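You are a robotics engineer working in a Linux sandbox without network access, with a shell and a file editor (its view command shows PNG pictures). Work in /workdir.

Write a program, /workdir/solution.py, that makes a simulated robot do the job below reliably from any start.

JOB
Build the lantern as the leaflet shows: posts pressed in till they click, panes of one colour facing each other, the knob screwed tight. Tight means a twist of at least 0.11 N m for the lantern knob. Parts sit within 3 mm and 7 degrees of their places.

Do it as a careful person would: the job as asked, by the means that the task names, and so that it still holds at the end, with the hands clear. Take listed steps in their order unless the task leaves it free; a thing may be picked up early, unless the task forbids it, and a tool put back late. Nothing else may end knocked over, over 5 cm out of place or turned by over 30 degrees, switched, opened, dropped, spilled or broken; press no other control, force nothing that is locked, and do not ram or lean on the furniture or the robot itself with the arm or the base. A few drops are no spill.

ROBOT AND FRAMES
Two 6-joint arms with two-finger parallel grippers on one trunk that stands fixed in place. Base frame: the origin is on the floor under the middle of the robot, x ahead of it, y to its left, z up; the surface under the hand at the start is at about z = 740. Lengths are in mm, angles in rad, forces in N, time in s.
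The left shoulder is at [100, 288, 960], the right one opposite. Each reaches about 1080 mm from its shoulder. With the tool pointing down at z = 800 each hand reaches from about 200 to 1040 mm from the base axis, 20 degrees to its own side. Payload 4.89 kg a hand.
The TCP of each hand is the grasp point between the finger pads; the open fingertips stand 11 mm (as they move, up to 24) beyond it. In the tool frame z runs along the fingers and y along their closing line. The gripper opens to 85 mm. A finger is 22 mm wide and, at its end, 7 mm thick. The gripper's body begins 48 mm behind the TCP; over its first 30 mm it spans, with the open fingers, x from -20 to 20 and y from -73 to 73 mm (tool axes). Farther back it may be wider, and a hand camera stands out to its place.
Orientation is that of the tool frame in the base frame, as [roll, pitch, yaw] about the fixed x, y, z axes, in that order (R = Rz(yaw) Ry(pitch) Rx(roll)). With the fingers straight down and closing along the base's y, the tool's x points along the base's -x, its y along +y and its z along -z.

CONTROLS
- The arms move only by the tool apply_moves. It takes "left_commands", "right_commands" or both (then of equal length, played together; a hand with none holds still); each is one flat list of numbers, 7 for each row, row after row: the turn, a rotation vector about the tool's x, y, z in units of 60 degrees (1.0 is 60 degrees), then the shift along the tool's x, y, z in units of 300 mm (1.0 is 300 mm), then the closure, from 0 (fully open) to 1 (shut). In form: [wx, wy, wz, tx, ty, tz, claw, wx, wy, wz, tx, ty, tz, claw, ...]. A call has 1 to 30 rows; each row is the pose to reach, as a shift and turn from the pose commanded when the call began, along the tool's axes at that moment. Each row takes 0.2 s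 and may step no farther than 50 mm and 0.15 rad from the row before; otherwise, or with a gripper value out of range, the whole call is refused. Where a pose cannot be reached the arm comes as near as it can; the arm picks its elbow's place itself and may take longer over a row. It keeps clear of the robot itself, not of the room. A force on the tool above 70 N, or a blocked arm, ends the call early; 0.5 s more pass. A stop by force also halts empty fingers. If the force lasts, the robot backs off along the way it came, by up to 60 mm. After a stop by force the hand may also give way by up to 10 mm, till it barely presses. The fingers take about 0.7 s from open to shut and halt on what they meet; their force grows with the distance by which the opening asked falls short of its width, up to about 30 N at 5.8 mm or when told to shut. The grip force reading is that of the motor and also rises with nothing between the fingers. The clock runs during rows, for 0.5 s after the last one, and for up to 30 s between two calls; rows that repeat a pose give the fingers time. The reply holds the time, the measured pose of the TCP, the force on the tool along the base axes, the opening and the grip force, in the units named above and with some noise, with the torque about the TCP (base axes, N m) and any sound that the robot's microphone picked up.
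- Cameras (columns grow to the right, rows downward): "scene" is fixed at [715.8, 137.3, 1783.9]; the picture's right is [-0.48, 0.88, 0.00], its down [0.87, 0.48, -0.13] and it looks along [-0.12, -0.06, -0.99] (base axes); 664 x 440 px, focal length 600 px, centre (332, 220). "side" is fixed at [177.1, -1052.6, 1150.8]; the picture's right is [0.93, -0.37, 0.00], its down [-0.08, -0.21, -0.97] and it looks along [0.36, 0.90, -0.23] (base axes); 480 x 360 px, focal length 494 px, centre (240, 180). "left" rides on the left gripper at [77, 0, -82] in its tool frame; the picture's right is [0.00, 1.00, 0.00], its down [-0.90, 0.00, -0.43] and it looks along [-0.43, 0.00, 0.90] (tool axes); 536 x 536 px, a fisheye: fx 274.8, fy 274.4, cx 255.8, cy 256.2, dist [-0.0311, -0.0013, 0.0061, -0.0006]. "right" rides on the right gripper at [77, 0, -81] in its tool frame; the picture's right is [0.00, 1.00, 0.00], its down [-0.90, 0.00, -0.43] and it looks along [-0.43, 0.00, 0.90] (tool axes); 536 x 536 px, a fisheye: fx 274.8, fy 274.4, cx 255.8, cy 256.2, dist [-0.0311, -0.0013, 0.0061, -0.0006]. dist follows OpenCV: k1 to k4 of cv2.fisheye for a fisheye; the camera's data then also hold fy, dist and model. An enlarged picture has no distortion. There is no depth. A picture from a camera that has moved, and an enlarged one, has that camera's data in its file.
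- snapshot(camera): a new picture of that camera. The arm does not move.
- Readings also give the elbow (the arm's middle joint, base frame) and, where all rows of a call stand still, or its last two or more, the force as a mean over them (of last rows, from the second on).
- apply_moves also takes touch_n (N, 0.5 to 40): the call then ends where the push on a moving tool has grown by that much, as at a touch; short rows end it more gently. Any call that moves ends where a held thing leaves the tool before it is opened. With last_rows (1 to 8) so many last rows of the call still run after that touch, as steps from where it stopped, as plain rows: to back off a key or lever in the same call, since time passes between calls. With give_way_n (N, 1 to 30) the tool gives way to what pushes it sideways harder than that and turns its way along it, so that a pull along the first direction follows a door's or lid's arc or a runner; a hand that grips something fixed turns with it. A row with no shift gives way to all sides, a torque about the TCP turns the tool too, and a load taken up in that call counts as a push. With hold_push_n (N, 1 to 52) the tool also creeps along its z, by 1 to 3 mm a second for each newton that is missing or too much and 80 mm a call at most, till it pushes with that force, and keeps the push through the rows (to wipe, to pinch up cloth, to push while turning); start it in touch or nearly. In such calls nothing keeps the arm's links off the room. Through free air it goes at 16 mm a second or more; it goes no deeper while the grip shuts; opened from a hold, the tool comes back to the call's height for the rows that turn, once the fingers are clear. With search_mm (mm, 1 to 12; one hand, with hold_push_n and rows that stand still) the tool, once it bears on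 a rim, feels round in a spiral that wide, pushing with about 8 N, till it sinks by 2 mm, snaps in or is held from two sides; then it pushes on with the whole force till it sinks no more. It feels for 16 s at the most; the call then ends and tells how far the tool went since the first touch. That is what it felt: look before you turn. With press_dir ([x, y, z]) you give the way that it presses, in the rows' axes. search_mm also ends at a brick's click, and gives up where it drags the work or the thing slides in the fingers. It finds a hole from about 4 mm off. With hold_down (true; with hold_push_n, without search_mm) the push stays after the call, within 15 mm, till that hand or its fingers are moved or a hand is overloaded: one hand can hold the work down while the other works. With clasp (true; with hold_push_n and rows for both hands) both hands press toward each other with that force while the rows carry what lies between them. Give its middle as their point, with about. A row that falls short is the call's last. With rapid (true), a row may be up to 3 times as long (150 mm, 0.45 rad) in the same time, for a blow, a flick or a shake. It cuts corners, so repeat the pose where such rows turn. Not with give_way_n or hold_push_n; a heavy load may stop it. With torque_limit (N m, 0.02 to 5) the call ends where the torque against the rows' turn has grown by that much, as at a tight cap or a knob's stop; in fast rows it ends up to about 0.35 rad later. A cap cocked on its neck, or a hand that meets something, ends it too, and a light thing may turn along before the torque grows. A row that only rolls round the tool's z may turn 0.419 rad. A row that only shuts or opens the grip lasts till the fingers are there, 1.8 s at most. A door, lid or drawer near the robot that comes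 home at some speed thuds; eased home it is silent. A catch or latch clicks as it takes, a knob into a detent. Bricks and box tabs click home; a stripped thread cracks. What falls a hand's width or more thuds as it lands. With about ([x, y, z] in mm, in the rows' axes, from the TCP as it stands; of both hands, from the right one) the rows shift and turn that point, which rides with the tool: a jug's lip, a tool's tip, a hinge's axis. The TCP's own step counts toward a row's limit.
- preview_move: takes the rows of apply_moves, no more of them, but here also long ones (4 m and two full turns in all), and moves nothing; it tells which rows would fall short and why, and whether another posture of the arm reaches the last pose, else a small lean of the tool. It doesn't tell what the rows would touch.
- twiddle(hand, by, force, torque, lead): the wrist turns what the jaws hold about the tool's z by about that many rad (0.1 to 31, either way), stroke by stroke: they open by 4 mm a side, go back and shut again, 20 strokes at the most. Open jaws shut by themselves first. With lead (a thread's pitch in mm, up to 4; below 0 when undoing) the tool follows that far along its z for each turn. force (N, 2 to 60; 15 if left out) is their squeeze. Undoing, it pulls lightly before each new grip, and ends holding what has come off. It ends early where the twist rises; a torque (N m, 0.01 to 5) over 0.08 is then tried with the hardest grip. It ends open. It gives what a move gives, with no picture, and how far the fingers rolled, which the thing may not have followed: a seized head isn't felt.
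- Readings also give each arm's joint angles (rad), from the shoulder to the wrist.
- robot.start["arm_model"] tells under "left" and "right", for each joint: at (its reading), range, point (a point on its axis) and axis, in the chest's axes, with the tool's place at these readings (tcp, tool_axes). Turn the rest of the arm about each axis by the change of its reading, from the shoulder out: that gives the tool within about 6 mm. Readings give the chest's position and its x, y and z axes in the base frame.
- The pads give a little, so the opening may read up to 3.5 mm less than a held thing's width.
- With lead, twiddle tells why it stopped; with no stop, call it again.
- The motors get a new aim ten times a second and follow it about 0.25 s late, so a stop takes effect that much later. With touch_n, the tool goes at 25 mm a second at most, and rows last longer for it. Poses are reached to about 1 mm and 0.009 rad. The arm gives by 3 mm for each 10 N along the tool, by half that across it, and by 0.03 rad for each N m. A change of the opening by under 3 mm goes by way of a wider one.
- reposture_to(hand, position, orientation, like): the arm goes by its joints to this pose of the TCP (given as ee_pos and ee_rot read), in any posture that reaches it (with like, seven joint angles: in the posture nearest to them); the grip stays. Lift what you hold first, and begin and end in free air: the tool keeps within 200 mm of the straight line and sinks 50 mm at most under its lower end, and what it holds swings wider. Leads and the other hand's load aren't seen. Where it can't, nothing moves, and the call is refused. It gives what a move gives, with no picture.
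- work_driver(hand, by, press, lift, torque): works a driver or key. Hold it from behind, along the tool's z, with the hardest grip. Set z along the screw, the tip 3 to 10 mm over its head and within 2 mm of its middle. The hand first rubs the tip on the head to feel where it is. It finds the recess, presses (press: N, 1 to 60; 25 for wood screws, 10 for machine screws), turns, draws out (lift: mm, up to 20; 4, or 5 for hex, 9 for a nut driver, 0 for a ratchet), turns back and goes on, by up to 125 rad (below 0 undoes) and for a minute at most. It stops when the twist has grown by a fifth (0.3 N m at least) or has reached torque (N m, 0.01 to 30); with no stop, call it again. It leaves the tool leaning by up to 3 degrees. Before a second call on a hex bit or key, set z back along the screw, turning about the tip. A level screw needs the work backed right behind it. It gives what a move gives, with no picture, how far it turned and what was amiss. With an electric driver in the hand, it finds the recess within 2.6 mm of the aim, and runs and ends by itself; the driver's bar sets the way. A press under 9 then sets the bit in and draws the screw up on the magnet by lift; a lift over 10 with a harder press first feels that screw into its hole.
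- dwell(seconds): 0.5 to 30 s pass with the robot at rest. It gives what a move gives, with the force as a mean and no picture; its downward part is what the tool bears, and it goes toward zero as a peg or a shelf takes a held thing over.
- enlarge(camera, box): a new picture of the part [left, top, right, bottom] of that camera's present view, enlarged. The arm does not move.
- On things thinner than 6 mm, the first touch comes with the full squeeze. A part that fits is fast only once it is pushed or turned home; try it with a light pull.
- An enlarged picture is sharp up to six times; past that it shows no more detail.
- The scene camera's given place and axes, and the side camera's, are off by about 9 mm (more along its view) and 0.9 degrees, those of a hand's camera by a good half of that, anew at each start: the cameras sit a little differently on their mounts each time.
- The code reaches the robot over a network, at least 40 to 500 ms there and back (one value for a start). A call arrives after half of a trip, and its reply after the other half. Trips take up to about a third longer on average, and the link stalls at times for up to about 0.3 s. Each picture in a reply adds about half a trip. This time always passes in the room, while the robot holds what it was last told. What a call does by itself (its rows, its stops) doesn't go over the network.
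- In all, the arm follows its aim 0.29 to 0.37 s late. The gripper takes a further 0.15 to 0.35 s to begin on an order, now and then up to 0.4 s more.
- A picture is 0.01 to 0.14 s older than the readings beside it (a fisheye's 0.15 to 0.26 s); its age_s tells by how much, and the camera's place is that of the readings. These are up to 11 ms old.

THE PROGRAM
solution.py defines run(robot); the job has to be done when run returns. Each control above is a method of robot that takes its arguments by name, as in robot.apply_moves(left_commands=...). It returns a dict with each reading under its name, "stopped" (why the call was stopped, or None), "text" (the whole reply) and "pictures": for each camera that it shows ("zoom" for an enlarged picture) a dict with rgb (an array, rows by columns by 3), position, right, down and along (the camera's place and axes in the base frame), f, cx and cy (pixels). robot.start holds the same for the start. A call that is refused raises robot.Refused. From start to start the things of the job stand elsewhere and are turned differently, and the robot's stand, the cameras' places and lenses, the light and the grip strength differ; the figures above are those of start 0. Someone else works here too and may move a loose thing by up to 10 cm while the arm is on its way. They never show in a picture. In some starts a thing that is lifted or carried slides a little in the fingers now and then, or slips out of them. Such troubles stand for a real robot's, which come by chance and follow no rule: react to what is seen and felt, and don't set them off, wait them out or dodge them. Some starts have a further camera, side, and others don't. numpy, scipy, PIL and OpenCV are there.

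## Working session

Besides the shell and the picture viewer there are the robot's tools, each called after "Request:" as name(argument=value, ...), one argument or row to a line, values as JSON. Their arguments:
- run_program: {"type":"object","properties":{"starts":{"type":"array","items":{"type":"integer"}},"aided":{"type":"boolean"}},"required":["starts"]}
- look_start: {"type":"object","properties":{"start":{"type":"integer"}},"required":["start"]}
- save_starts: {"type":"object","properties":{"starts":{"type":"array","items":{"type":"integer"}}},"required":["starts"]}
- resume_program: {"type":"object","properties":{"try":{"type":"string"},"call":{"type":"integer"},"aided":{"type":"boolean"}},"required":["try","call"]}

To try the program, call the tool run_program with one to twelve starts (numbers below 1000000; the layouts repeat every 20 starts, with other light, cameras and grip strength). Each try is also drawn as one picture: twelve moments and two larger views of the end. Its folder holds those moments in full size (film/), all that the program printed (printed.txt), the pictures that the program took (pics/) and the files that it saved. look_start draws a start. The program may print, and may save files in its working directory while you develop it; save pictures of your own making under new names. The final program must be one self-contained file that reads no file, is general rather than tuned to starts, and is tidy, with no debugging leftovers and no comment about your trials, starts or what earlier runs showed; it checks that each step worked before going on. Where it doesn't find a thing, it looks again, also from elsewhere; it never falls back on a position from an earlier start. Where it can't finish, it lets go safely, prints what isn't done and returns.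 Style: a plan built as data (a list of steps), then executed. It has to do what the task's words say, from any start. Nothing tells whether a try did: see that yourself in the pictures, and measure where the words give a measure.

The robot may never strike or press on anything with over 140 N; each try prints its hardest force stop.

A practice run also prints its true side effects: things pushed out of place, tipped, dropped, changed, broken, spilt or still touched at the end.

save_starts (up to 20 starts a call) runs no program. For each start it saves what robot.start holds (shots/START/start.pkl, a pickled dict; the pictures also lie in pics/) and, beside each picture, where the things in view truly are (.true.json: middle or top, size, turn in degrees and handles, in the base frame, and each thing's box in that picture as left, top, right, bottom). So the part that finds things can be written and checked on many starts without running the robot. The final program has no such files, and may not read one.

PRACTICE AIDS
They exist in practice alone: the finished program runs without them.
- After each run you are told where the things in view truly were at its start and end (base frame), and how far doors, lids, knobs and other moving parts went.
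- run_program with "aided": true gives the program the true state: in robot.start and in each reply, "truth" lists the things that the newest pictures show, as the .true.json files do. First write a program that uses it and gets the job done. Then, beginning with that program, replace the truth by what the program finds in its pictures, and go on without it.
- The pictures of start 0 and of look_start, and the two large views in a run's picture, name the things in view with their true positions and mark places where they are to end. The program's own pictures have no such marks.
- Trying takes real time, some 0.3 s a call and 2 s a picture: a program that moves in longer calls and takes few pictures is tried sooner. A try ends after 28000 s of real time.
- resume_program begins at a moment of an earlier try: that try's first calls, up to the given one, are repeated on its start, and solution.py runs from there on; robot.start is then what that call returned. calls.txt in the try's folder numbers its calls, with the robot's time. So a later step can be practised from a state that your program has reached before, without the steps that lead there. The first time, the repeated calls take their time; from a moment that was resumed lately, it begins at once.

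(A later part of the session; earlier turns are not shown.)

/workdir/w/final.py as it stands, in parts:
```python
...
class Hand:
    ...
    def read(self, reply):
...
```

View /workdir/runs/031_start87/film.png

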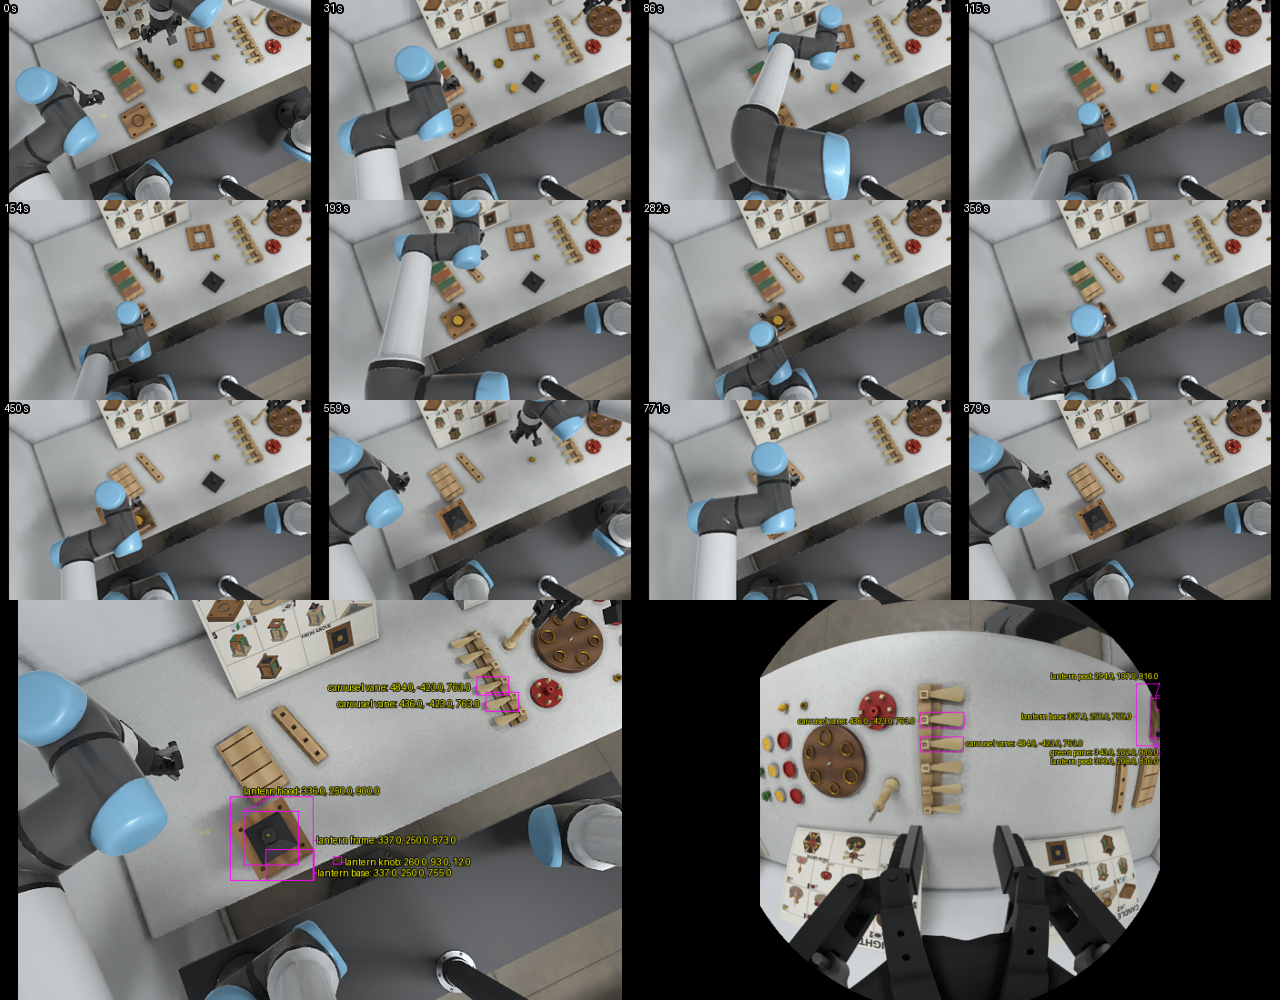

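```bash
cd /workdir; cat src/a_geometry.py src/b_models.py
```

```text
"""Builds the candle lantern with the two hand cameras, touch and the microphone.

Each part is found by matching a model of its outline to the pictures. The hand looks before it grips,
measures how the part sits in the fingers, lowers it by touch and looks again to check the result.
Lengths are in mm, angles in rad, forces in N.
"""
import copy
from dataclasses import dataclass
from functools import lru_cache
from itertools import product

import cv2
import numpy as np
from scipy.ndimage import gaussian_filter1d, map_coordinates
from scipy.spatial import ConvexHull
from scipy.spatial.transform import Rotation

UP = np.array([0.0, 0.0, 1.0])
QUARTER = np.pi / 2
TABLE = 740.0   # height of the table top
HOVER = 50.0    # gap under a carried part, more than it can slide in the fingers
THREAD = 6.0    # how far the knob screws down its stud
PITCH = 1.0     # of that thread
TIGHT = 0.11    # the least twist that the knob needs, N m
REST = 5        # rows of standing still before a picture
TRIES = 4       # of each step
PAD = 13.0      # from the TCP on to the middle of the pads' front half
APPROACH = 40.0  # the straight way along the fingers to a fallen part
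WRIST = 242.0   # from the TCP back to the middle of the wrist
STRETCH = 795.0  # the most that an arm is extended, from shoulder to wrist
# x and sideways distance of a hand that looks over the table; they are used in pairs
LOOKOUTS = (((480, 70), (680, 240)), ((500, 260), (670, 50)), ((400, 170), (590, 150)))
# yaw, sideways offset and height of a hand that looks at the base to tune its camera
CALIBRATION_VIEWS = ((0, 0, 290), (0, 120, 200), (-1.3, 0, 190), (0, 0, 160), (1.3, 0, 220))


class Trouble(Exception):
    """Something did not go as planned."""


class Lost(Trouble):
    """A part is neither in the fingers nor known to stand anywhere."""

    def __init__(self, part, how):
        super().__init__(f"the {part.name} {how}")
        self.part = part


# ---------------------------------------------------------------- geometry

def turn(vector):
    return cv2.Rodrigues(np.array(vector, float))[0]


def turn_of(matrix):
    return Rotation.from_matrix(matrix).as_rotvec()


def spin(yaw):
    return turn([0, 0, yaw])


def pointing_down(yaw):
    return spin(yaw) @ np.diag([-1.0, 1.0, -1.0])


def nearest(angle, period, wanted=0.0):
    """The angle nearest to the wanted one that differs from the given one by whole periods."""
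    return wanted + (angle - wanted + period / 2) % period - period / 2


def apart(a, b):
    return float(np.hypot(a[0] - b[0], a[1] - b[1]))


class Pose:
    """A rigid placement: position p and rotation R."""

    def __init__(self, p=(0, 0, 0), R=None):
        self.p = np.array(p, float)
        self.R = np.eye(3) if R is None else R

    def __call__(self, points):
        return np.asarray(points, float) @ self.R.T + self.p

    def __mul__(self, other):
        return Pose(self(other.p), self.R @ other.R)

    def inverse(self):
        return Pose(-self.p @ self.R, self.R.T)

    def shifted(self, by):
        return Pose(self.p + by, self.R)

    def at_height(self, z):
        return Pose([self.p[0], self.p[1], z], self.R)

    def nudged(self, x, pivot=(0, 0, 0)):
        """Shifted by x[:3] and turned by x[3:] about the pivot, all in its own axes."""
        R = turn(x[3:6])
        return self * Pose(x[:3] + pivot - R @ pivot, R)

    @property
    def yaw(self):
        return float(np.arctan2(-self.R[0, 1], self.R[1, 1]))

    @property
    def tilt(self):
        return float(np.arccos(np.clip(self.R[2, 2], -1, 1)))


def waypoints(start, goal, step):
    """Poses on the straight way to the goal, at most a step apart. The yaw never passes through a half turn."""
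    swing = goal.yaw - start.yaw
    lean = turn_of((spin(swing) @ start.R).T @ goal.R)
    count = int(max(np.linalg.norm(goal.p - start.p) / step, (abs(swing) + np.linalg.norm(lean)) / 0.13)) + 1
    return [Pose(start.p + (goal.p - start.p) * t, spin(swing * t) @ start.R @ turn(lean * t))
            for t in np.arange(1, count + 1) / count]


def box(x, y, z):
    """Corners or grid points of a box; each argument is a half size or the values along that axis."""
    axes = ((-v, v) if np.isscalar(v) else v for v in (x, y, z))
    return np.stack(np.meshgrid(*axes, indexing="ij"), -1).reshape(-1, 3).astype(float)


def drum(radius, z):
    angles = np.arange(12) * np.pi / 6
    return np.array([[radius * np.cos(a), radius * np.sin(a), c] for a in angles for c in z])


# ---------------------------------------------------------------- outlines of the parts

# Colour measures from white-balanced red, green, blue and their sum: about 1 on the part, 0 around it.
TINTS = {
    "wood": lambda r, g, b, s: ((r - b) / s - 0.04) / 0.13,
    "brass": lambda r, g, b, s: ((g - b) / s - 0.11) / 0.12,
    "orange": lambda r, g, b, s: ((r - g) / s - 0.11) / 0.10,
    "rosy": lambda r, g, b, s: ((r - 1.6 * g + 0.6 * b) / s - 0.025) / 0.07,
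    "green": lambda r, g, b, s: (g - r) / s / 0.12,
    "glass": lambda r, g, b, s: np.maximum(((r - g) / s - 0.11) / 0.07, (g - r) / s / 0.08),
    "dark": lambda r, g, b, s: (0.75 - 1.5 * r + 0.5 * b) / 0.4,
    "light": lambda r, g, b, s: (r + g) / 0.4,
}
# An edge shows only if the face beside it is seen at the right slant (sine of the viewing angle).
TOP, FOOT, BACK, FRONT = (-1.0, 0.12), (0.25, 1.0), (-1.0, 0.05), (0.05, 1.0)
STEEP, SHALLOW = (-0.707, 0.12), (-1.0, -0.707)


@dataclass
class Edge:
    """Points along an edge, with its direction and the way from the part to its surroundings."""
    points: np.ndarray
    along: np.ndarray
    outward: np.ndarray
    tint: str
    slant: tuple
    front: np.ndarray = None

    def placed(self, pose):
        front = None if self.front is None else pose.R @ self.front
        return Edge(pose(self.points), self.along @ pose.R.T, self.outward @ pose.R.T, self.tint, self.slant, front)


def line(a, b, outward, tint, slant, front=None):
    a, b = np.array(a, float), np.array(b, float)
    length = np.linalg.norm(b - a)
    count = max(4, int(length / 4))
    points = a + np.outer((np.arange(count) + 0.5) / count, b - a)
    return [Edge(points, np.tile((b - a) / length, (count, 1)), np.tile(np.array(outward, float), (count, 1)),
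                 tint, slant, front)]


def circle(radius, z, tint, slant):
    angles = np.linspace(0, 2 * np.pi, max(20, int(2.5 * radius)), endpoint=False)
    outward = np.c_[np.cos(angles), np.sin(angles), 0 * angles]
    return [Edge(outward * radius + z * UP, np.cross(UP, outward), outward, tint, slant)]


def rectangle(half_x, half_y, z, tint, slant, hole=False):
    edges = []
    for k, (out, span) in enumerate([(half_x, half_y), (half_y, half_x)] * 2):
        span -= min(0.25 * span, 2.0)
        side = line([out, -span, z], [out, span, z], [-1 if hole else 1, 0, 0], tint, slant)
        edges += placed(side, Pose(R=spin(k * QUARTER)))
    return edges


def uprights(half_x, half_y, low, high, tint):
    edges = []
    for x in (-1, 1):
        for y in (-1, 1):
            ends = [x * half_x, y * half_y, low], [x * half_x, y * half_y, high]
            edges += line(*ends, [x, 0, 0], tint, BACK, np.array([0.0, y, 0]))
            edges += line(*ends, [0, y, 0], tint, BACK, np.array([x, 0.0, 0]))
    return edges


def placed(edges, pose):
    return [edge.placed(pose) for edge in edges]


def block(half_x, half_y, low, high, tint, hole=False):
    return rectangle(half_x, half_y, high, tint, TOP, hole) + rectangle(half_x, half_y, low, tint, FOOT, hole)


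def cylinder(radius, low, high, tint):
    return circle(radius, high, tint, TOP) + circle(radius, low, tint, FOOT)


def pin(low, high):
    return circle(3, low + 0.2, "brass", FOOT) + circle(3, high - 2.0, "brass", TOP)


def spots(radius, z, count=8):
    angles = np.arange(count) * 2 * np.pi / count
    return np.c_[radius * np.cos(angles), radius * np.sin(angles), np.full(count, z)]


def silhouette(corners, tint):
    """The edges of a convex solid; each shows where one of its faces is turned to the camera and the other away."""
    hull, edges = ConvexHull(corners), []
    for face, neighbours, normal in zip(hull.simplices, hull.neighbors, hull.equations[:, :3]):
        for k, other in enumerate(hull.equations[neighbours, :3]):
            if normal @ other < 0.999:
                edges += line(*corners[np.delete(face, k)], normal, tint, BACK, other)
    return edges


def pane_outline(tint):
    edges = uprights(43.5, 1.5, 25, 95, tint)
    for side in (-1, 1):
        edges += line([-40, 1.5 * side, 98], [40, 1.5 * side, 98], [0, side, 0], tint, (-1.0, 0.3))
        for x, z, slant in ((43.5, 96, STEEP), (41.5, 98, SHALLOW)):
            edges += line([side * x, -0.7, z], [side * x, 0.7, z], [side, 0, 0], tint, slant)
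    return edges


# ---------------------------------------------------------------- the parts

@dataclass(eq=False)
class Part:
    """A part in its own frame: the origin is the middle of its underside, z is up, the fingers close along y."""
    name: str
    edges: list
    solid: np.ndarray
    period: float            # the least turn that maps it onto itself, 0 if it is round
    grip: float = 0.0        # height of the grasp point
    width: float = 0.0       # between the shut fingers
    opening: float = 0.0     # of the fingers on the way in and out
    entry: float = 0.0       # how deep it goes into its seat
    push: float = 6.0        # force with which it is seated
    bar: float = 0.0         # sideways offset of the grasp point
    swivel: float = 0.004    # how far it may turn between the fingers
    rack: "Part" = None      # where it stands at the start, if not on the table
    foot: float = 0.0        # height of its underside in that rack
    lean: float = 0.0        # how far it may lean there
    slack: float = 2.0       # how far above its place it may seem to be when it is home
    held_edges: list = None  # what the camera sees of it in the fingers, if not its outline
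    clicks: bool = False
    patches: tuple = ()      # (points, colour measure, its value there), to tell it from similar outlines

    @property
    def height(self):
        return self.solid[:, 2].max()

    @property
    def turns(self):
        """Turns about its axis that map it onto itself."""
        return np.arange(0, 6.28, self.period or np.pi / 6)

    @property
    def middle(self):
        return self.height / 2 * UP

    @property
    def seen_edge_on(self):
        return self.held_edges == []


SLOTS = (-69, -23, 23, 69)
BASE = Part("base", rectangle(64.9, 64.9, 25.7, "wood", TOP) + cylinder(29, 25.7, 31, "dark"),
            box(65, 65, (0, 26)), QUARTER, patches=[(spots(14, 26), "wood", 1), (spots(45, 26, 4), "wood", 1)])
POST_RACK = Part("post holder", block(90, 22, 0, 7, "wood"), box(90, 22, (0, 17)), np.pi,
                 patches=[([[x, 0, z] for x in SLOTS for z in (30, 60, 90)], "dark", 1)])
PANE_RACK = Part("pane holder", block(90, 52, 0, 25, "wood"), box(90, 52, (0, 25)), np.pi,
                 patches=[([[x, y, 70] for x in SLOTS for y in (-25, 0, 25)], "glass", 1)])
SLOT_RIMS = {rack: [edge for x in SLOTS for edge in placed(rectangle(*size, "dark", (-1.0, 1.0)), Pose([x, 0, 0]))]
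             for rack, size in ((POST_RACK, (5.7, 5.7, 17)), (PANE_RACK, (2, 44, 25)))}
DISH = Part("dish", cylinder(24.8, 0.3, 16, "brass"), drum(25, (0, 16)), 0,
            grip=27, width=50, opening=66, entry=5, push=5, patches=[(spots(14, 10), "brass", 1)])
CANDLE = Part("candle", circle(20, 48.5, "brass", STEEP) + circle(18.5, 50, "brass", SHALLOW)
              + circle(20, 0.5, "brass", FOOT), drum(20, (0, 59)), 0,
              grip=38, width=40, opening=58, entry=12, push=5, slack=4, patches=[(spots(12, 50), "brass", 1)])
CANDLE.held_edges = CANDLE.edges + circle(20, 0.5, "light", FOOT)
POST = Part("post", uprights(8, 8, 12, 106, "dark") + rectangle(8, 8, 10, "dark", FOOT) + pin(110, 119),
            box(8, 8, (0, 119)), QUARTER,
            grip=76, width=16, opening=34, entry=10, push=15, rack=POST_RACK, foot=7, clicks=True)
ORANGE, GREEN = (Part(f"{tint} pane", pane_outline(tint), box(43.5, 1.5, (0, 98)), np.pi,
                      grip=68, width=3, opening=20, entry=100, push=8, rack=PANE_RACK, foot=5, lean=0.03,
                      slack=55, held_edges=[]) for tint in ("orange", "green"))
FRAME = Part("frame", block(65, 65, 0, 13, "wood") + block(30.5, 30.5, 0, 13, "wood", hole=True),
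             box(65, 65, (0, 13)), QUARTER,
             grip=24.5, width=34.3, opening=52, entry=9, push=8, bar=47.75,
             patches=[(spots(12, 6), "wood", 0), (spots(48, 13, 4), "wood", 1)])
HOOD = Part("hood", rectangle(42, 42, 11, "dark", BACK) + rectangle(42, 42, 8, "dark", FRONT) + pin(46, 58),
            np.r_[box(42, 42, (0, 11)), drum(16, (46, 58))], QUARTER,
            grip=52, width=32, opening=50, entry=8, push=8, swivel=0.08, patches=[(spots(30, 14), "dark", 1)])
KNOB = Part("knob", circle(13.5, 24, "brass", TOP) + circle(9, 0.5, "brass", (0.5, 1.0))
            + circle(13.5, 12.5, "brass", (0.25, 0.45)), drum(13.5, (0, 28)), 0,
            grip=32.5, width=27, opening=45, entry=2, push=4, slack=1.5, patches=[(spots(7, 20), "brass", 1)])
LOOSE_PARTS = (DISH, CANDLE, POST, ORANGE, GREEN, FRAME, HOOD, KNOB)
KINDS = (FRAME, HOOD, POST_RACK, PANE_RACK, CANDLE, DISH, KNOB)  # what lies on the table, the plainest to see first


@dataclass
class Tumble:
    """How to recognise and take a part that has fallen over."""
    edges: list     # its outline from any side
    patches: list
    lies: list      # (turn about x, turn about y, height of its middle) in which it may come to rest
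    holds: list     # (x, z, the tool's lean about y) for the middle of the pads
    openings: list  # (opening of the fingers, angles by which they first lift its edge or right it about its foot)
    alike: list     # the parts that have its colour


TUMBLES = {
    POST: Tumble(silhouette(box(8, 8, (10, 109)), "dark"),
                 [(box([0], [0], range(4, 106, 8)), "dark", 1), (box([0], [0], (114, 116)), "brass", 1)],
                 [(0, 0, 63), (0, 0.25, 66), (0, 1.3, 24), (0, 1.57, 8), (0, 1.57, 32), (0, 1.85, 24)],
                 [(x, z, lean) for z in (25, 45, 70, 95) for x, lean in ((0, 0), (0, 0.8), (10, 0.8), (6, 0.95), (6, 1.57))],
                 [(32, 0, 0), (23, 0, 0)], [POST, HOOD]),
    CANDLE: Tumble(silhouette(drum(20.3, (0.5, 49.5)), "brass"),
                   [(box(8, 8, (10, 40)), "brass", 1), (box([0], [0], [56]), "brass", 0)],
                   [(0, 0, 29.5), (0, 1.57, 20)], [(0, 32, 0.8), (0, 28, 1.57)], [(58, 0, 0)], [DISH, KNOB]),
    KNOB: Tumble(silhouette(drum(13.7, (13, 24)), "brass") + silhouette(drum(9.2, (0, 10)), "brass")
                 + silhouette(drum(3.2, (0, 0.5)), "dark"), [(box(4, 4, (5, 22)), "brass", 1)],
                 [(0, 0, 14), (0, 1.57, 13.5), (0, 3.14, 14)], [(5, 19, 0.8), (0, 18, 1.57), (5, 10, 2.36)],
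                 [(43, 0, 0)], [DISH, CANDLE]),
}
for pane, tint in ((ORANGE, "rosy"), (GREEN, "green")):
    TUMBLES[pane] = Tumble(
        silhouette(pane.solid, tint), [(box((-33, 0, 33), [0], (30, 60, 90)), tint, 1)],
        [(0, 0, 54), (0, 0.24, 63), (0.27, 0, 70), (0.54, 0, 65), (1.05, 0, 50), (1.25, 0, 17), (1.57, 0, 26)],
        [(0, 80, 0), (0, 88, 0), *product((38, 42), (32, 35, 55), (0.65, 0.8)),
         *product([33], range(14, 85, 4), [1.57])],
        [(12, 0, 0), (32, 0.6, 0), (20, 0, 0.3)], [pane])
```

```bash
cd /workdir; cat src/c_vision.py
```

```text
# ---------------------------------------------------------------- vision

def camera_pose(picture):
    u, _, v = np.linalg.svd(np.array([picture[key] for key in ("right", "down", "along")]).T)
    return Pose(picture["position"], u @ v)


def pixels(lens, points):
    """Pixel coordinates of points given in the camera's frame."""
    x, y, z = np.moveaxis(points, -1, 0)
    if lens.get("dist") is None:
        scale = 1 / np.maximum(z, 1.0)
    else:
        radius = np.hypot(x, y) + 1e-9
        angle = np.arctan2(radius, z)
        scale = angle * (1 + sum(k * angle ** (2 * i + 2) for i, k in enumerate(lens["dist"]))) / radius
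    return np.stack([lens["cx"] + lens["f"] * x * scale, lens["cy"] + lens.get("fy", lens["f"]) * y * scale], -1)


class View:
    """A picture with the camera's pose, its colour measures and the regions that are hidden."""

    def __init__(self, picture, camera, white):
        self.lens, self.camera = picture, camera
        self.rgb = (picture["rgb"] / white).astype(np.float32)
        self.clear = np.zeros(self.rgb.shape[:2], np.uint8)
        self.clear[3:-3, 3:-3] = 1
        if picture.get("dist") is not None:
            rows, columns = np.indices(self.clear.shape)
            self.clear[np.hypot(columns - picture["cx"], rows - picture["cy"]) > 280] = 0
        self.tints = {}

    def tint(self, name):
        if name not in self.tints:
            r, g, b = cv2.split(cv2.GaussianBlur(self.rgb, (0, 0), 0.6))
            self.tints[name] = TINTS[name](r, g, b, r + g + b + 0.2)
        return self.tints[name]

    def project(self, points):
        return pixels(self.lens, self.camera.inverse()(points))

    def without(self, solids):
        """The same view with the regions covered by these convex solids (world points) marked hidden."""
        view = copy.copy(self)
        view.clear = self.clear.copy()
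        for corners in solids:
            hull = cv2.convexHull(np.clip(self.project(corners), -9000, 9000).astype(np.int32))
            cv2.fillConvexPoly(view.clear, hull, 0)
        return view

    def shows(self, uv):
        return map_coordinates(self.clear, [uv[..., 1], uv[..., 0]], order=0) > 0

    def sample(self, tint, points):
        """The colour measure, between 0 and 1, at those of the world points that are in view."""
        uv = self.project(points)
        return np.clip(map_coordinates(self.tint(tint), uv[self.shows(uv)].T[::-1], order=1), 0, 1)

    def flat(self, image, xs, ys, z):
        """The image resampled on a level grid at height z, and where that grid is in view."""
        uv = self.project(np.stack([*np.meshgrid(xs, ys, indexing="ij"), np.full((len(xs), len(ys)), z)], -1))
        uv = uv.astype(np.float32)
        return cv2.remap(image, uv, None, cv2.INTER_LINEAR), cv2.remap(self.clear, uv, None, cv2.INTER_NEAREST)


def candidates(views, edges, centre, radius, yaws, cell, count=3):
    """The likeliest upright poses of an outline within the radius round the centre, best first."""
    pad = int(max(np.hypot(*edge.points[:, :2].T).max() for edge in edges) / cell) + 4
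    steps = np.arange(-int(radius / cell) - pad, int(radius / cell) + pad + 1) * cell
    xs, ys, size = centre[0] + steps, centre[1] + steps, len(steps) - 2 * pad
    slopes, scores = {}, np.zeros((len(yaws), size, size), np.float32)
    for edge in edges:
        for point, outward in list(zip(edge.points, edge.outward))[::2]:
            key = edge.tint, round(point[2] / cell)
            if key not in slopes:
                levels = [view.flat(np.clip(view.tint(edge.tint), 0, 1), xs, ys, centre[2] + point[2]) for view in views]
                slopes[key] = -sum(np.array(np.gradient(cv2.GaussianBlur(level, (0, 0), 1.0))) * seen
                                   for level, seen in levels)
            for score, yaw in zip(scores, yaws):
                c, s = np.cos(yaw), np.sin(yaw)
                i, j = (pad + round(v / cell) for v in (c * point[0] - s * point[1], s * point[0] + c * point[1]))
                for slope, share in zip(slopes[key], (c * outward[0] - s * outward[1], s * outward[0] + c * outward[1])):
                    score += np.float32(share) * slope[i:i + size, j:j + size]
    best, found = scores.max(0), []
    for _ in range(count):
        i, j = np.unravel_index(best.argmax(), best.shape)
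        found.append(Pose([xs[pad + i], ys[pad + j], centre[2]], spin(yaws[scores[:, i, j].argmax()])))
        cv2.circle(best, (int(j), int(i)), 6, -1.0, -1)
    return found


def match(view, edges, pose, reach):
    """Looks across each visible edge point for the colour step; pose is the part's in the camera's frame.

    Gives the points, the steps' pixels, the normals in mm per pixel, and the steps' strengths.
    """
    eye, rows = pose.inverse().p, [(np.zeros((0, 3)), np.zeros((0, 2)), np.zeros((0, 2)), np.zeros(0))]
    for tint in sorted({edge.tint for edge in edges}):
        shown = []
        for edge in (edge for edge in edges if edge.tint == tint):
            ray = eye - edge.points
            slant = (ray * edge.outward).sum(1) / np.linalg.norm(ray, axis=1)
            keep = (slant > edge.slant[0]) & (slant < edge.slant[1]) & (edge.front is None or ray @ edge.front > 0)
            shown.append(np.stack([edge.points, edge.along, edge.outward], 1)[keep])
        points, along, outward = np.concatenate(shown).transpose(1, 0, 2)
        uv = pixels(view.lens, pose(points))
        tangent = pixels(view.lens, pose(points + 0.1 * along)) - uv
        tangent /= np.linalg.norm(tangent, axis=1, keepdims=True)
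        normal = tangent[:, ::-1] * [1, -1]
        normal *= np.sign(((pixels(view.lens, pose(points + 0.1 * outward)) - uv) * normal).sum(1))[:, None]
        keep = view.shows(uv - 3 * normal) & view.shows(uv + 3 * normal)
        if not keep.any():
            continue
        points, uv, tangent, normal = points[keep], uv[keep], tangent[keep], normal[keep]
        scale = np.linalg.norm(eye - points, axis=1) / view.lens["f"]
        if view.lens.get("dist") is None:
            scale *= pose(points)[:, 2] / np.linalg.norm(eye - points, axis=1)
        span = np.maximum(reach / scale, 2.0)[:, None]
        offsets = np.arange(-int(span.max()) - 5, int(span.max()) + 5.1, 0.5)
        spots = uv[:, None, None] + offsets[:, None, None] * normal[:, None, None] \
            + np.arange(-1.5, 2)[:, None] * tangent[:, None, None]
        profile = map_coordinates(view.tint(tint), [spots[..., 1], spots[..., 0]], order=1, mode="nearest").mean(2)
        drop = -9 * gaussian_filter1d(profile, 2.0, axis=1, order=1)
        peaks = (drop >= np.roll(drop, 1, 1)) & (drop >= np.roll(drop, -1, 1)) & (abs(offsets) <= span)
        merit = np.where(peaks, np.minimum(drop, 1.5) * (1 - 0.5 * (offsets / span) ** 2), 0)
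        each, i = np.arange(len(uv)), np.clip(merit.argmax(1), 1, len(offsets) - 2)
        before, peak, after = drop[each, i - 1], drop[each, i], drop[each, i + 1]
        offset = offsets[i] + np.clip(0.25 * (before - after) / np.minimum(before - 2 * peak + after, -1e-6), -0.5, 0.5)
        strength = np.clip((peak - 0.1) / 0.3, 0, 1) * (merit[each, i] > 0)
        rows.append((points, uv + offset[:, None] * normal, normal * scale[:, None], strength))
    return [np.concatenate(column) for column in zip(*rows)]


def adjust(sights, poses_for, spread, reach):
    """Finds the numbers x, expected near 0 with the given spread, that lay the edges on the pictures.

    Each sight is a view with edges; poses_for(x) gives the pose of the edges in each view's camera frame.
    Also gives the share of the edge points that agree.
    """
    spread = np.array(spread, float)
    x, free, agreement = np.zeros(len(spread)), np.flatnonzero(spread), 0.0
    for span in (reach, max(reach / 2, 1.0), max(reach / 4, 1.0), 1.0):
        matches = [match(view, edges, pose, span) for (view, edges), pose in zip(sights, poses_for(x))]

        def misses(x):
            return np.concatenate([((pixels(view.lens, pose(points)) - spots) * normals).sum(1) for
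                                   (view, _), pose, (points, spots, normals, _) in zip(sights, poses_for(x), matches)])

        strength = np.concatenate([m[3] for m in matches])
        pixel = np.concatenate([np.linalg.norm(m[2], axis=1) for m in matches])
        start, miss = x.copy(), misses(x)
        slope = np.array([(misses(x + 1e-3 * spread * (np.arange(len(x)) == k)) - miss) / 1e-3 for k in free]).T
        for width in (span, span / 2, span / 3, span / 4):
            left = miss + slope @ ((x - start)[free] / spread[free])
            weight = strength / (1 + (left / np.maximum(width, 0.5 * pixel)) ** 2) ** 2 / 0.3 ** 2
            step = np.linalg.solve(slope.T * weight @ slope + np.eye(len(free)),
                                   -slope.T @ (weight * left) - x[free] / spread[free])
            x[free] += step * spread[free]
        agreement = (strength * np.exp(-0.5 * (misses(x) / np.maximum(0.4, 0.7 * pixel)) ** 2)).sum() / max(len(miss), 12)
    return x, float(agreement)


def fit(sights, guess, spread, reach=4.0, pivot=(0, 0, 0)):
    """The pose near the guess that fits the sights, and the share of the outline that agrees."""
    seen = [view.camera.inverse() * guess for view, _ in sights]
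    x, agreement = adjust(sights, lambda x: [pose.nudged(x, pivot) for pose in seen], spread, reach)
    return guess.nudged(x, pivot), agreement


def colour_share(views, part, pose):
    """How well the part's patches show their colours if it has this pose, from 0 to 1."""
    shares = [np.concatenate([view.sample(tint, pose(points)) for view in views]) - wanted
              for points, tint, wanted in part.patches]
    return float(np.prod([min(1.0, 1.2 - abs(share.mean())) if len(share) else 0.7 for share in shares]))


def search(views, part, guess, radius, cell, any_turn=False, count=3):
    """Upright poses of the part round the guess, each with how well it explains the views, best first."""
    if not part.period:
        turns = np.zeros(1)
    elif any_turn:
        turns = np.arange(-part.period / 2, part.period / 2, 0.07)
    else:
        turns = np.zeros(1) if part is POST else np.arange(-3, 4) * 0.04
    spread, found = [4, 4, 0, part.lean, 0, 0.05 if len(turns) > 1 else 0], []
    for view in views:
        for pose in candidates([view], part.edges, guess.p, radius, guess.yaw + turns, cell, count):
            if all(apart(pose.p, other.p) > cell for other, _ in found):
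                pose, agreement = fit([(each, part.edges) for each in views], pose, spread, 3 if part.rack else 6)
                found.append((pose, agreement * colour_share(views, part, pose)))
    return sorted(found, key=lambda result: -result[1])


def search_fallen(views, part, centre, radius, known):
    """Poses of the part round the centre, standing or fallen, each with how well it explains the views, best first.

    The known solids are not mistaken for it.
    """
    tumble, masked, found = TUMBLES[part], [view.without(known) for view in views], []
    spread = [6, 6, 6, 0.12, 0.12, 0.12] if part.rack else [6, 6, 0, 0, 0, 0.2]
    shifts = box(range(-12, 13, 4), range(-6, 7, 3), [0]) if part is POST else np.zeros((1, 3))
    for roll, pitch, height in tumble.lies:
        lie = Pose(R=turn([roll, pitch, 0])) * Pose(-part.middle)
        edges = placed(tumble.edges, lie)
        for spot, yaw in product(candidates(masked, edges, [*centre[:2], TABLE + height], radius,
                                            np.arange(0, 6.28, 0.1), 3.0, 4), (0, np.pi)[:1 + (pitch > 1)]):
            pose = spot * Pose(max(shifts, key=lambda shift: colour_share(views, tumble, spot * Pose(shift, spin(yaw)) * lie)
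                                   - 0.005 * np.linalg.norm(shift)), spin(yaw))
            for reach in (8, 3):
                pose, agreement = fit([(view, edges) for view in views], pose, spread, reach)
            found.append((pose * lie, agreement * colour_share(views, tumble, pose * lie)))
    return sorted(found, key=lambda result: -result[1])
```

```bash
cd /workdir; cat src/f_rescue.py
```

```text
# ---------------------------------------------------------------- parts that have fallen over

@dataclass
class Pick:
    """A way to take a fallen part."""
    cost: float
    opening: float
    entering: Pose  # the tool when the fingers are round the part
    closing: Pose   # the tool when they shut
    pose: Pose      # the part, turned by its symmetry
    hold: Pose
    tip: float      # angle at which a pane that is held like this enters its slot, corner first


class Rescue:
    """Finds a part that has fallen over and stands it where it came from."""

    def __init__(self, builder, part):
        self.builder, self.part, self.home = builder, part, builder.homes[part]
        self.last_seen = self.home(part.middle)
        self.obstacles = builder.obstacles(self.home)
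        self.farthest = max(filling(*thing)[:, 0].max() for thing in builder.things())
        self.wall = self.find_wall()
        self.tried = []  # turns of the tool with which it was taken or not reached

    def run(self):
        """Works in rounds of looking and moving until the part is home or there is no room to take it."""
        for _ in range(2 * TRIES):
            try:
                if self.is_home() or not self.handle(self.find()):
                    return
            except Trouble as trouble:
                print(f"standing up the {self.part.name}: {trouble}")
                blocked = "blocked" in str(self.builder.hand.stopped)
                self.builder.back_off()
                if blocked:
                    del self.builder.homes[self.part]
                    return

    # ---- finding it

    def find_wall(self):
        """The y of the table's left edge, which shows as a dark line along the wall."""
        picture, ys = self.builder.hands[0].lens, np.arange(500, 800, 3.0)
        view = View(picture, camera_pose(picture), 1.0)
        brightness = np.median(view.flat(view.rgb.sum(2), np.arange(440, 660, 10.0), ys, TABLE)[0], axis=0)
        return ys[gaussian_filter1d(brightness, 2, order=2, mode="nearest").argmax()]

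    def hand_near(self, point):
        return self.builder.use(self.builder.hands[int(point[1] < 0)])

    def others(self):
        return [(other, pose) for other, pose in self.builder.things() if apart(pose.p, self.home.p) > 15]

    def is_home(self):
        if apart(self.last_seen, self.home.p) > 15:
            return False
        self.hand_near(self.home.p)
        found = self.builder.hover_over(self.part, self.home)
        if not found or self.part.rack and apart(found[0].p, self.home.p) > 8:
            return False
        sightings = self.builder.sightings[self.part]
        sightings[:] = [found[0]] + [pose for pose in sightings if self.part.rack and apart(pose.p, self.home.p) > 15]
        return True

    def stands(self, pose):
        """Whether this is a part that can be taken in the usual way."""
        upright = abs(pose.R[2, 2]) if self.part.seen_edge_on else pose.R[2, 2]
        return upright > 0.95 and (not self.part.rack or any(
            other.rack is self.part.rack and apart(pose(self.part.middle), known.p) < 14 for other, known in self.others()))

    def views_of(self, centre, height, window):
        hand, views = self.hand_near(centre), []
        for x, y in ((-20, 0), (60, 70), (60, -70)):
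            spot = [centre[0] + x, centre[1] + y, TABLE + height]
            self.builder.travel(hand.within_reach(Pose(spot, pointing_down(0))), REST)
            views.append(hand.look(window))
        return views

    def look_round(self, centre, radius, least):
        """The likeliest pose in which such a part lies round the centre, or None."""
        views = self.views_of(centre, 130 + radius, centre + box(radius, radius, 30))
        alike = [surroundings(other, pose, 3) for other, pose in self.others() if other in TUMBLES[self.part].alike]
        return next((pose for pose, score in search_fallen(views, self.part, centre, radius, alike)
                     if score > least and not self.stands(pose)), None)

    def find(self):
        """Looks near where the part was last seen, then wider, then round the lantern."""
        least = 0.37 if self.part.rack else 0.24
        pose = self.look_round(self.last_seen, 70, least)
        for centre in (self.last_seen, self.builder.base.p):
            guess = None if pose else self.look_round(centre, 170, 0.15)
            pose = pose or guess and self.look_round(guess(self.part.middle), 70, least)
        return pose

    def measure_rack(self):
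        """Updates the pose of the part's rack, of its slot and of all that stands in the rack."""
        builder, rack = self.builder, self.part.rack
        before = builder.racks[rack]
        views = self.views_of(before.p, 220, surroundings(rack, before, 12))
        now, agreement = fit([(view, rack.edges + SLOT_RIMS[rack]) for view in views], before, [4, 4, 0, 0, 0, 0.05], 8)
        if agreement > 0.25:
            builder.racks[rack] = now
            for poses in (poses for part, poses in builder.sightings.items() if part.rack is rack):
                poses[:] = [now * before.inverse() * pose for pose in poses]
            self.home = min(slot_poses(self.part, now), key=lambda slot: apart(slot.p, self.home.p))
            self.obstacles = builder.obstacles(self.home)

    # ---- choosing a way

    def in_bounds(self, tool):
        """Whether the wrist keeps clear of the wall, the leaflet, the trunk and the other arm."""
        hand = self.builder.hand
        joints = hand.wrist_joints(tool)
        return (hand.sign * joints[0, 1] > -200 and joints[:, 1].max() < self.wall - 80
                and 250 < joints[0, 0] < max(self.farthest, tool.p[0]) + 80)

    def cost(self, tool, opening, obstacles):
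        """How awkward this pose of the tool is; infinite if it is out of reach or has no room."""
        hand, before = self.builder.hand, tool * Pose([0, 0, -APPROACH])
        lean, twist, joints = np.pi - tool.tilt, abs(tool.yaw - hand.easy_yaw(tool.p)), hand.wrist_joints(before)
        pitch = np.arcsin((joints[0, 2] - joints[1, 2]) / 100.001)
        if (lean > 1.1 or abs(pitch) > 1.0 or twist > 2.3 or hand.stretch(before.shifted(100 * UP)) > STRETCH
                or not self.in_bounds(before)):
            return np.inf
        joints = hand.wrist_joints(tool)[1:]
        room = min(clearance(tool, opening, obstacles), clearance(before, opening, obstacles),
                   np.linalg.norm(obstacles - joints[:, None], axis=2).min() - 75, joints[:, 2].min() - TABLE - 75)
        floor = min(tool(solid)[:, 2].min() for solids in gripper_solids(opening) for solid in solids) - TABLE + 4
        return 8 / room + 4 / floor + lean + abs(pitch) + 0.3 * twist if min(room, floor) > 0.5 else np.inf

    def picks(self, pose):
        """The ways to take the part as it lies. A pane may first be tipped up with the lower finger."""
        part, tumble = self.part, TUMBLES[self.part]
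        obstacles = np.r_[self.obstacles, filling(part, pose)]
        for flip, yaw, (x, z, lean), roll, (opening, lift, righting) in product(
                (0, np.pi)[:1 + part.seen_edge_on], part.turns, tumble.holds, (0, np.pi), tumble.openings):
            turned = pose.nudged(np.array([0, 0, 0, 0, flip, 0]), part.middle) * Pose(R=spin(yaw))
            grasp = Pose([x, 0, z], turn([0, lean, 0]) @ pointing_down(roll)) * Pose([0, 0, -PAD])
            entering = closing = level = turned * grasp
            if lift:
                upward, far_edge = np.sign(level.R[2, 1]), grasp.inverse()(part.solid)[:, 2].max()
                closing = level.nudged(np.array([0, 0, 0, upward * lift, 0, 0]), np.array([0, 0, far_edge]))
                entering = Pose(level([0, 0, 3]), closing.R) * Pose([0, upward * (opening / 2 - 5.5), -11.5])
            elif righting:
                closing = turned * Pose(R=turn([-np.sign(turned.R[2, 1]) * righting, 0, 0])) * grasp
                entering = closing.shifted(level([0, 0, PAD]) - closing([0, 0, PAD]))
            cost = self.cost(entering, opening, obstacles) + 4 * (lift + righting) + 0.05 * abs(z - part.middle[2] - 15)
            cost += 5 * sum(np.trace(other.T @ entering.R) > 2.9 for other in self.tried)
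            way = [(closing.shifted(share * (entering.p - closing.p)), opening) for share in (0, 0.4, 0.7, 0.85)]
            if cost < np.inf and all(clearance(*each, self.obstacles) > 0.5 for each in [*way, (closing, part.width)]):
                yield Pick(cost, opening, entering, closing, turned, grasp.inverse(),
                           max(0, lean - 1.07, 0.6 * lift) * part.seen_edge_on)

    def at_home(self, pick):
        """The poses in which the part, held like this, can be put back where it came from."""
        tipping = np.array([30 * pick.tip, 0, 0, 0, -pick.tip, 0])
        return [(self.home * Pose(R=spin(yaw))).nudged(tipping, self.part.solid[0]) for yaw in self.part.turns]

    def best_way(self, pose, targets):
        """The cost, the pick and the target of the easiest way from this pose to one of targets(pick)."""
        spare = 7 * UP * self.part.seen_edge_on  # a pane may be let go before it is quite down in its slot
        best = np.inf, None, None
        for pick in sorted(self.picks(pose), key=lambda pick: pick.cost)[:32]:
            for target in targets(pick):
                tool = target.shifted(spare) * pick.hold.inverse()
                cost = pick.cost + self.cost(tool, self.part.opening, self.obstacles) + 0.3 * abs(tool.yaw - pick.closing.yaw)
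                if cost < best[0] and all(map(self.in_bounds, waypoints(pick.closing, tool, 50))):
                    best = cost, pick, target
        return best

    def jutting_poses(self, pose):
        """Where a pane that lies on its holder can be slid to so that it juts out over an edge."""
        part, rack = self.part, self.builder.racks[self.part.rack]
        x, y, z = rack.inverse()(pose(part.middle))
        if abs(pose.R[2, 1]) < 0.9 or not 10 < z < 32:
            return []
        level = Pose(R=turn(np.cross(pose.R[:, 1], UP) * np.sign(pose.R[2, 1])) @ pose.R) * Pose(-part.middle)
        x, y, tall = np.clip(x, -66, 66), np.clip(y, -20, 20), self.obstacles[self.obstacles[:, 2] > TABLE + 30]
        poses = []
        for spot in ((x, -36), (x, 36), (-72, y), (72, y)):
            end = level.shifted(rack([*spot, part.rack.height + 1.5]))
            way = [end.shifted(share * (pose(part.middle) - end(part.middle))) for share in (0, 0.25, 0.5)]
            if not any((abs(each.inverse()(tall) - part.middle) < [44.5, 15, 50]).all(1).any() for each in way):
                poses.append(end)
        return poses

    def halfway_poses(self, pose):
        """Where the part could be laid if it cannot be stood up at once; those that allow that, the best first."""
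        part = self.part
        if part.seen_edge_on:
            poses = self.jutting_poses(pose)
        else:
            spot = [*self.builder.free_spot(self.home, 100), TABLE + part.width / 2]
            poses = [Pose(spot, spin(yaw) @ turn([0, -QUARTER, 0])) * Pose(-part.middle) for yaw in np.arange(8) * np.pi / 4]
        costs = [self.best_way(each, self.at_home)[0] + 0.03 * apart(each.p, pose.p) for each in poses]
        return [poses[k] for k in np.argsort(costs) if costs[k] < np.inf]

    # ---- doing it

    def handle(self, pose):
        """Brings the part home or a stage nearer to it; tells whether that was possible."""
        if not pose:
            return False
        pose = pose.shifted(UP * max(0, TABLE + self.part.width / 2 - pose(self.part.middle)[2]))
        self.last_seen = pose(self.part.middle)
        if self.part.rack:
            self.measure_rack()
        self.hand_near(self.last_seen)
        cost, pick, target = self.best_way(pose, self.at_home)
        if cost == np.inf:
            poses = self.halfway_poses(pose)
            if poses and self.part.seen_edge_on:
                self.drag(poses[0](self.part.middle) - self.last_seen)
                return True
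            cost, pick, target = self.best_way(pose, lambda pick: poses[:4])
        if cost < np.inf:
            self.carry(pick, target)
        return cost < np.inf

    def drag(self, by):
        """Slides a pane that lies on its holder with the fingertips. They slip on it, so they go a little farther."""
        hand, heading = self.builder.hand, by * [1, 1, 0] / np.hypot(*by[:2])
        yaw = nearest(self.builder.racks[self.part.rack].yaw, np.pi)
        tool = Pose(self.last_seen - 15 * heading + 25 * UP, pointing_down(yaw))
        hand.opening = 13
        self.builder.travel(tool.shifted(30 * UP))
        if not hand.feel(tool.shifted(-10 * UP), 3) or hand.tool.p[2] > tool.p[2] + 8:
            raise Trouble("the fingers did not come to rest on it")
        hand.play([hand.aim.shifted((by + 8 * heading) * k / 16) for k in range(1, 17)], hold_push_n=4)
        self.last_seen = self.last_seen + by
        self.builder.rise(self.part)

    def carry(self, pick, target):
        hand, part = self.builder.hand, self.part
        hand.opening = pick.opening
        self.tried.append(pick.entering.R)
        self.builder.travel(pick.entering * Pose([0, 0, -APPROACH]))
        if hand.feel(pick.entering, 3):
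            hand.follow([(hand.aim * Pose([0, 0, -1]), 1.0)], 2)
        short = hand.tool.p - pick.entering.p
        if np.linalg.norm(short) > 9:
            hand.follow([(hand.aim * Pose([0, 0, -APPROACH]), 8.0)])
            raise Trouble("the fingers met something on the way to it")
        hand.follow([(pick.closing.shifted(short), 5.0)], 2)
        hand.close_on(part, pick.hold.shifted(-short @ pick.closing.R * [1, 0, 1]), pick.pose)
        if not part.seen_edge_on:
            hand.follow([(hand.aim.shifted(15 * UP), 5.0)], REST)
            pose = hand.tool * hand.hold
            pose, agreement = fit([(hand.look(surroundings(part, pose, 5)), TUMBLES[part].edges)], pose,
                                  [2, 0.3, 2, 0.005, 0.04, 0], 4, part.middle)
            hand.hold = hand.tool.inverse() * pose if agreement > 0.3 else hand.hold
        self.builder.set_down(target)
        self.last_seen = target(part.middle)
```

```bash
cd /workdir; awk 'length>120 {print FILENAME":"FNR": "length": "$0}' src/*.py; cat src/[a-g]_*.py > w/final.py; python3 -m pyflakes w/final.py 2>&1 | head; python3 - <<'E'
import ast,re,collections
s=open('w/final.py').read()
t=ast.parse(s)
names=set()
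for n in ast.walk(t):
    if isinstance(n,(ast.FunctionDef,ast.ClassDef)): names.add(n.name)
    if isinstance(n,ast.Name) and isinstance(n.ctx,ast.Store): names.add(n.id)
    if isinstance(n,ast.Attribute) and isinstance(n.ctx,ast.Store): names.add(n.attr)
    if isinstance(n,(ast.Import,ast.ImportFrom)):
        for a in n.names: names.add(a.asname or a.name)
    if isinstance(n,ast.arg): names.add(n.arg)
c=collections.Counter(re.findall(r'[A-Za-z_]\w*',s))
print([n for n in names if c[n]<2])
E
grep -n "self.text\|\.start\b" w/final.py
```

```text
src/b_models.py:200: 125:                  [(x, z, lean) for z in (25, 45, 70, 95) for x, lean in ((0, 0), (0, 0.8), (10, 0.8), (6, 0.95), (6, 1.57))],
src/c_vision.py:76: 121:                 levels = [view.flat(np.clip(view.tint(edge.tint), 0, 1), xs, ys, centre[2] + point[2]) for view in views]
src/c_vision.py:82: 121:                 for slope, share in zip(slopes[key], (c * outward[0] - s * outward[1], s * outward[0] + c * outward[1])):
src/c_vision.py:159: 122:         agreement = (strength * np.exp(-0.5 * (misses(x) / np.maximum(0.4, 0.7 * pixel)) ** 2)).sum() / max(len(miss), 12)
src/c_vision.py:207: 125:             pose = spot * Pose(max(shifts, key=lambda shift: colour_share(views, tumble, spot * Pose(shift, spin(yaw)) * lie)
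src/d_hand.py:18: 124:     return [np.unique(ConvexHull(solid).equations.round(4), axis=0) for solids in gripper_solids(width) for solid in solids]
src/d_hand.py:25: 123:     return min(float((points @ faces[:, :3].T + faces[:, 3]).max(1).min(initial=99.0)) for faces in gripper_faces(opening))
src/d_hand.py:156: 124:         pan = np.arctan2(*(wrist - self.shoulder)[1::-1]) + self.sign * np.arcsin(min(1, 134 / apart(wrist, self.shoulder)))
src/e_builder.py:55: 121:             return max(hand.stretch(Pose(p, pointing_down(0))) for p in points) + 2 * crossing - 30 * (hand is self.hand)
src/e_builder.py:207: 123:         pose, agreement = fit(self.lantern_sights(self.hand.look(self.lantern_window())), before, [3, 3, 0, 0, 0, 0.04], 8)
src/e_builder.py:375: 124:                  if apart(spot, self.base.p) > 180 and self.hand.stretch(Pose(spot + 150 * UP, pointing_down(0))) < STRETCH]
src/f_rescue.py:70: 124:             other.rack is self.part.rack and apart(pose(self.part.middle), known.p) < 14 for other, known in self.others()))
src/f_rescue.py:167: 126:                 cost = pick.cost + self.cost(tool, self.part.opening, self.obstacles) + 0.3 * abs(tool.yaw - pick.closing.yaw)
src/f_rescue.py:195: 125:             poses = [Pose(spot, spin(yaw) @ turn([0, -QUARTER, 0])) * Pose(-part.middle) for yaw in np.arange(8) * np.pi / 4]
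python3.13: No module named pyflakes
['__mul__', '__call__']
595:        self.read(robot.start)
596:        self.start = self.tool.p
597:        self.shoulder = np.add(robot.start["chest position"], robot.start["arm_model"][side]["point"][0])
599:        self.lens = robot.start["pictures"][side]
615:        self.stopped, self.text = reply.get("stopped"), reply.get("text", "")
616:        self.sounds += "".join(row for row in self.text.splitlines() if row.startswith("heard"))
781:        side = max(self.hand.start[1], 360) if self.hand.sign > 0 else -400
```

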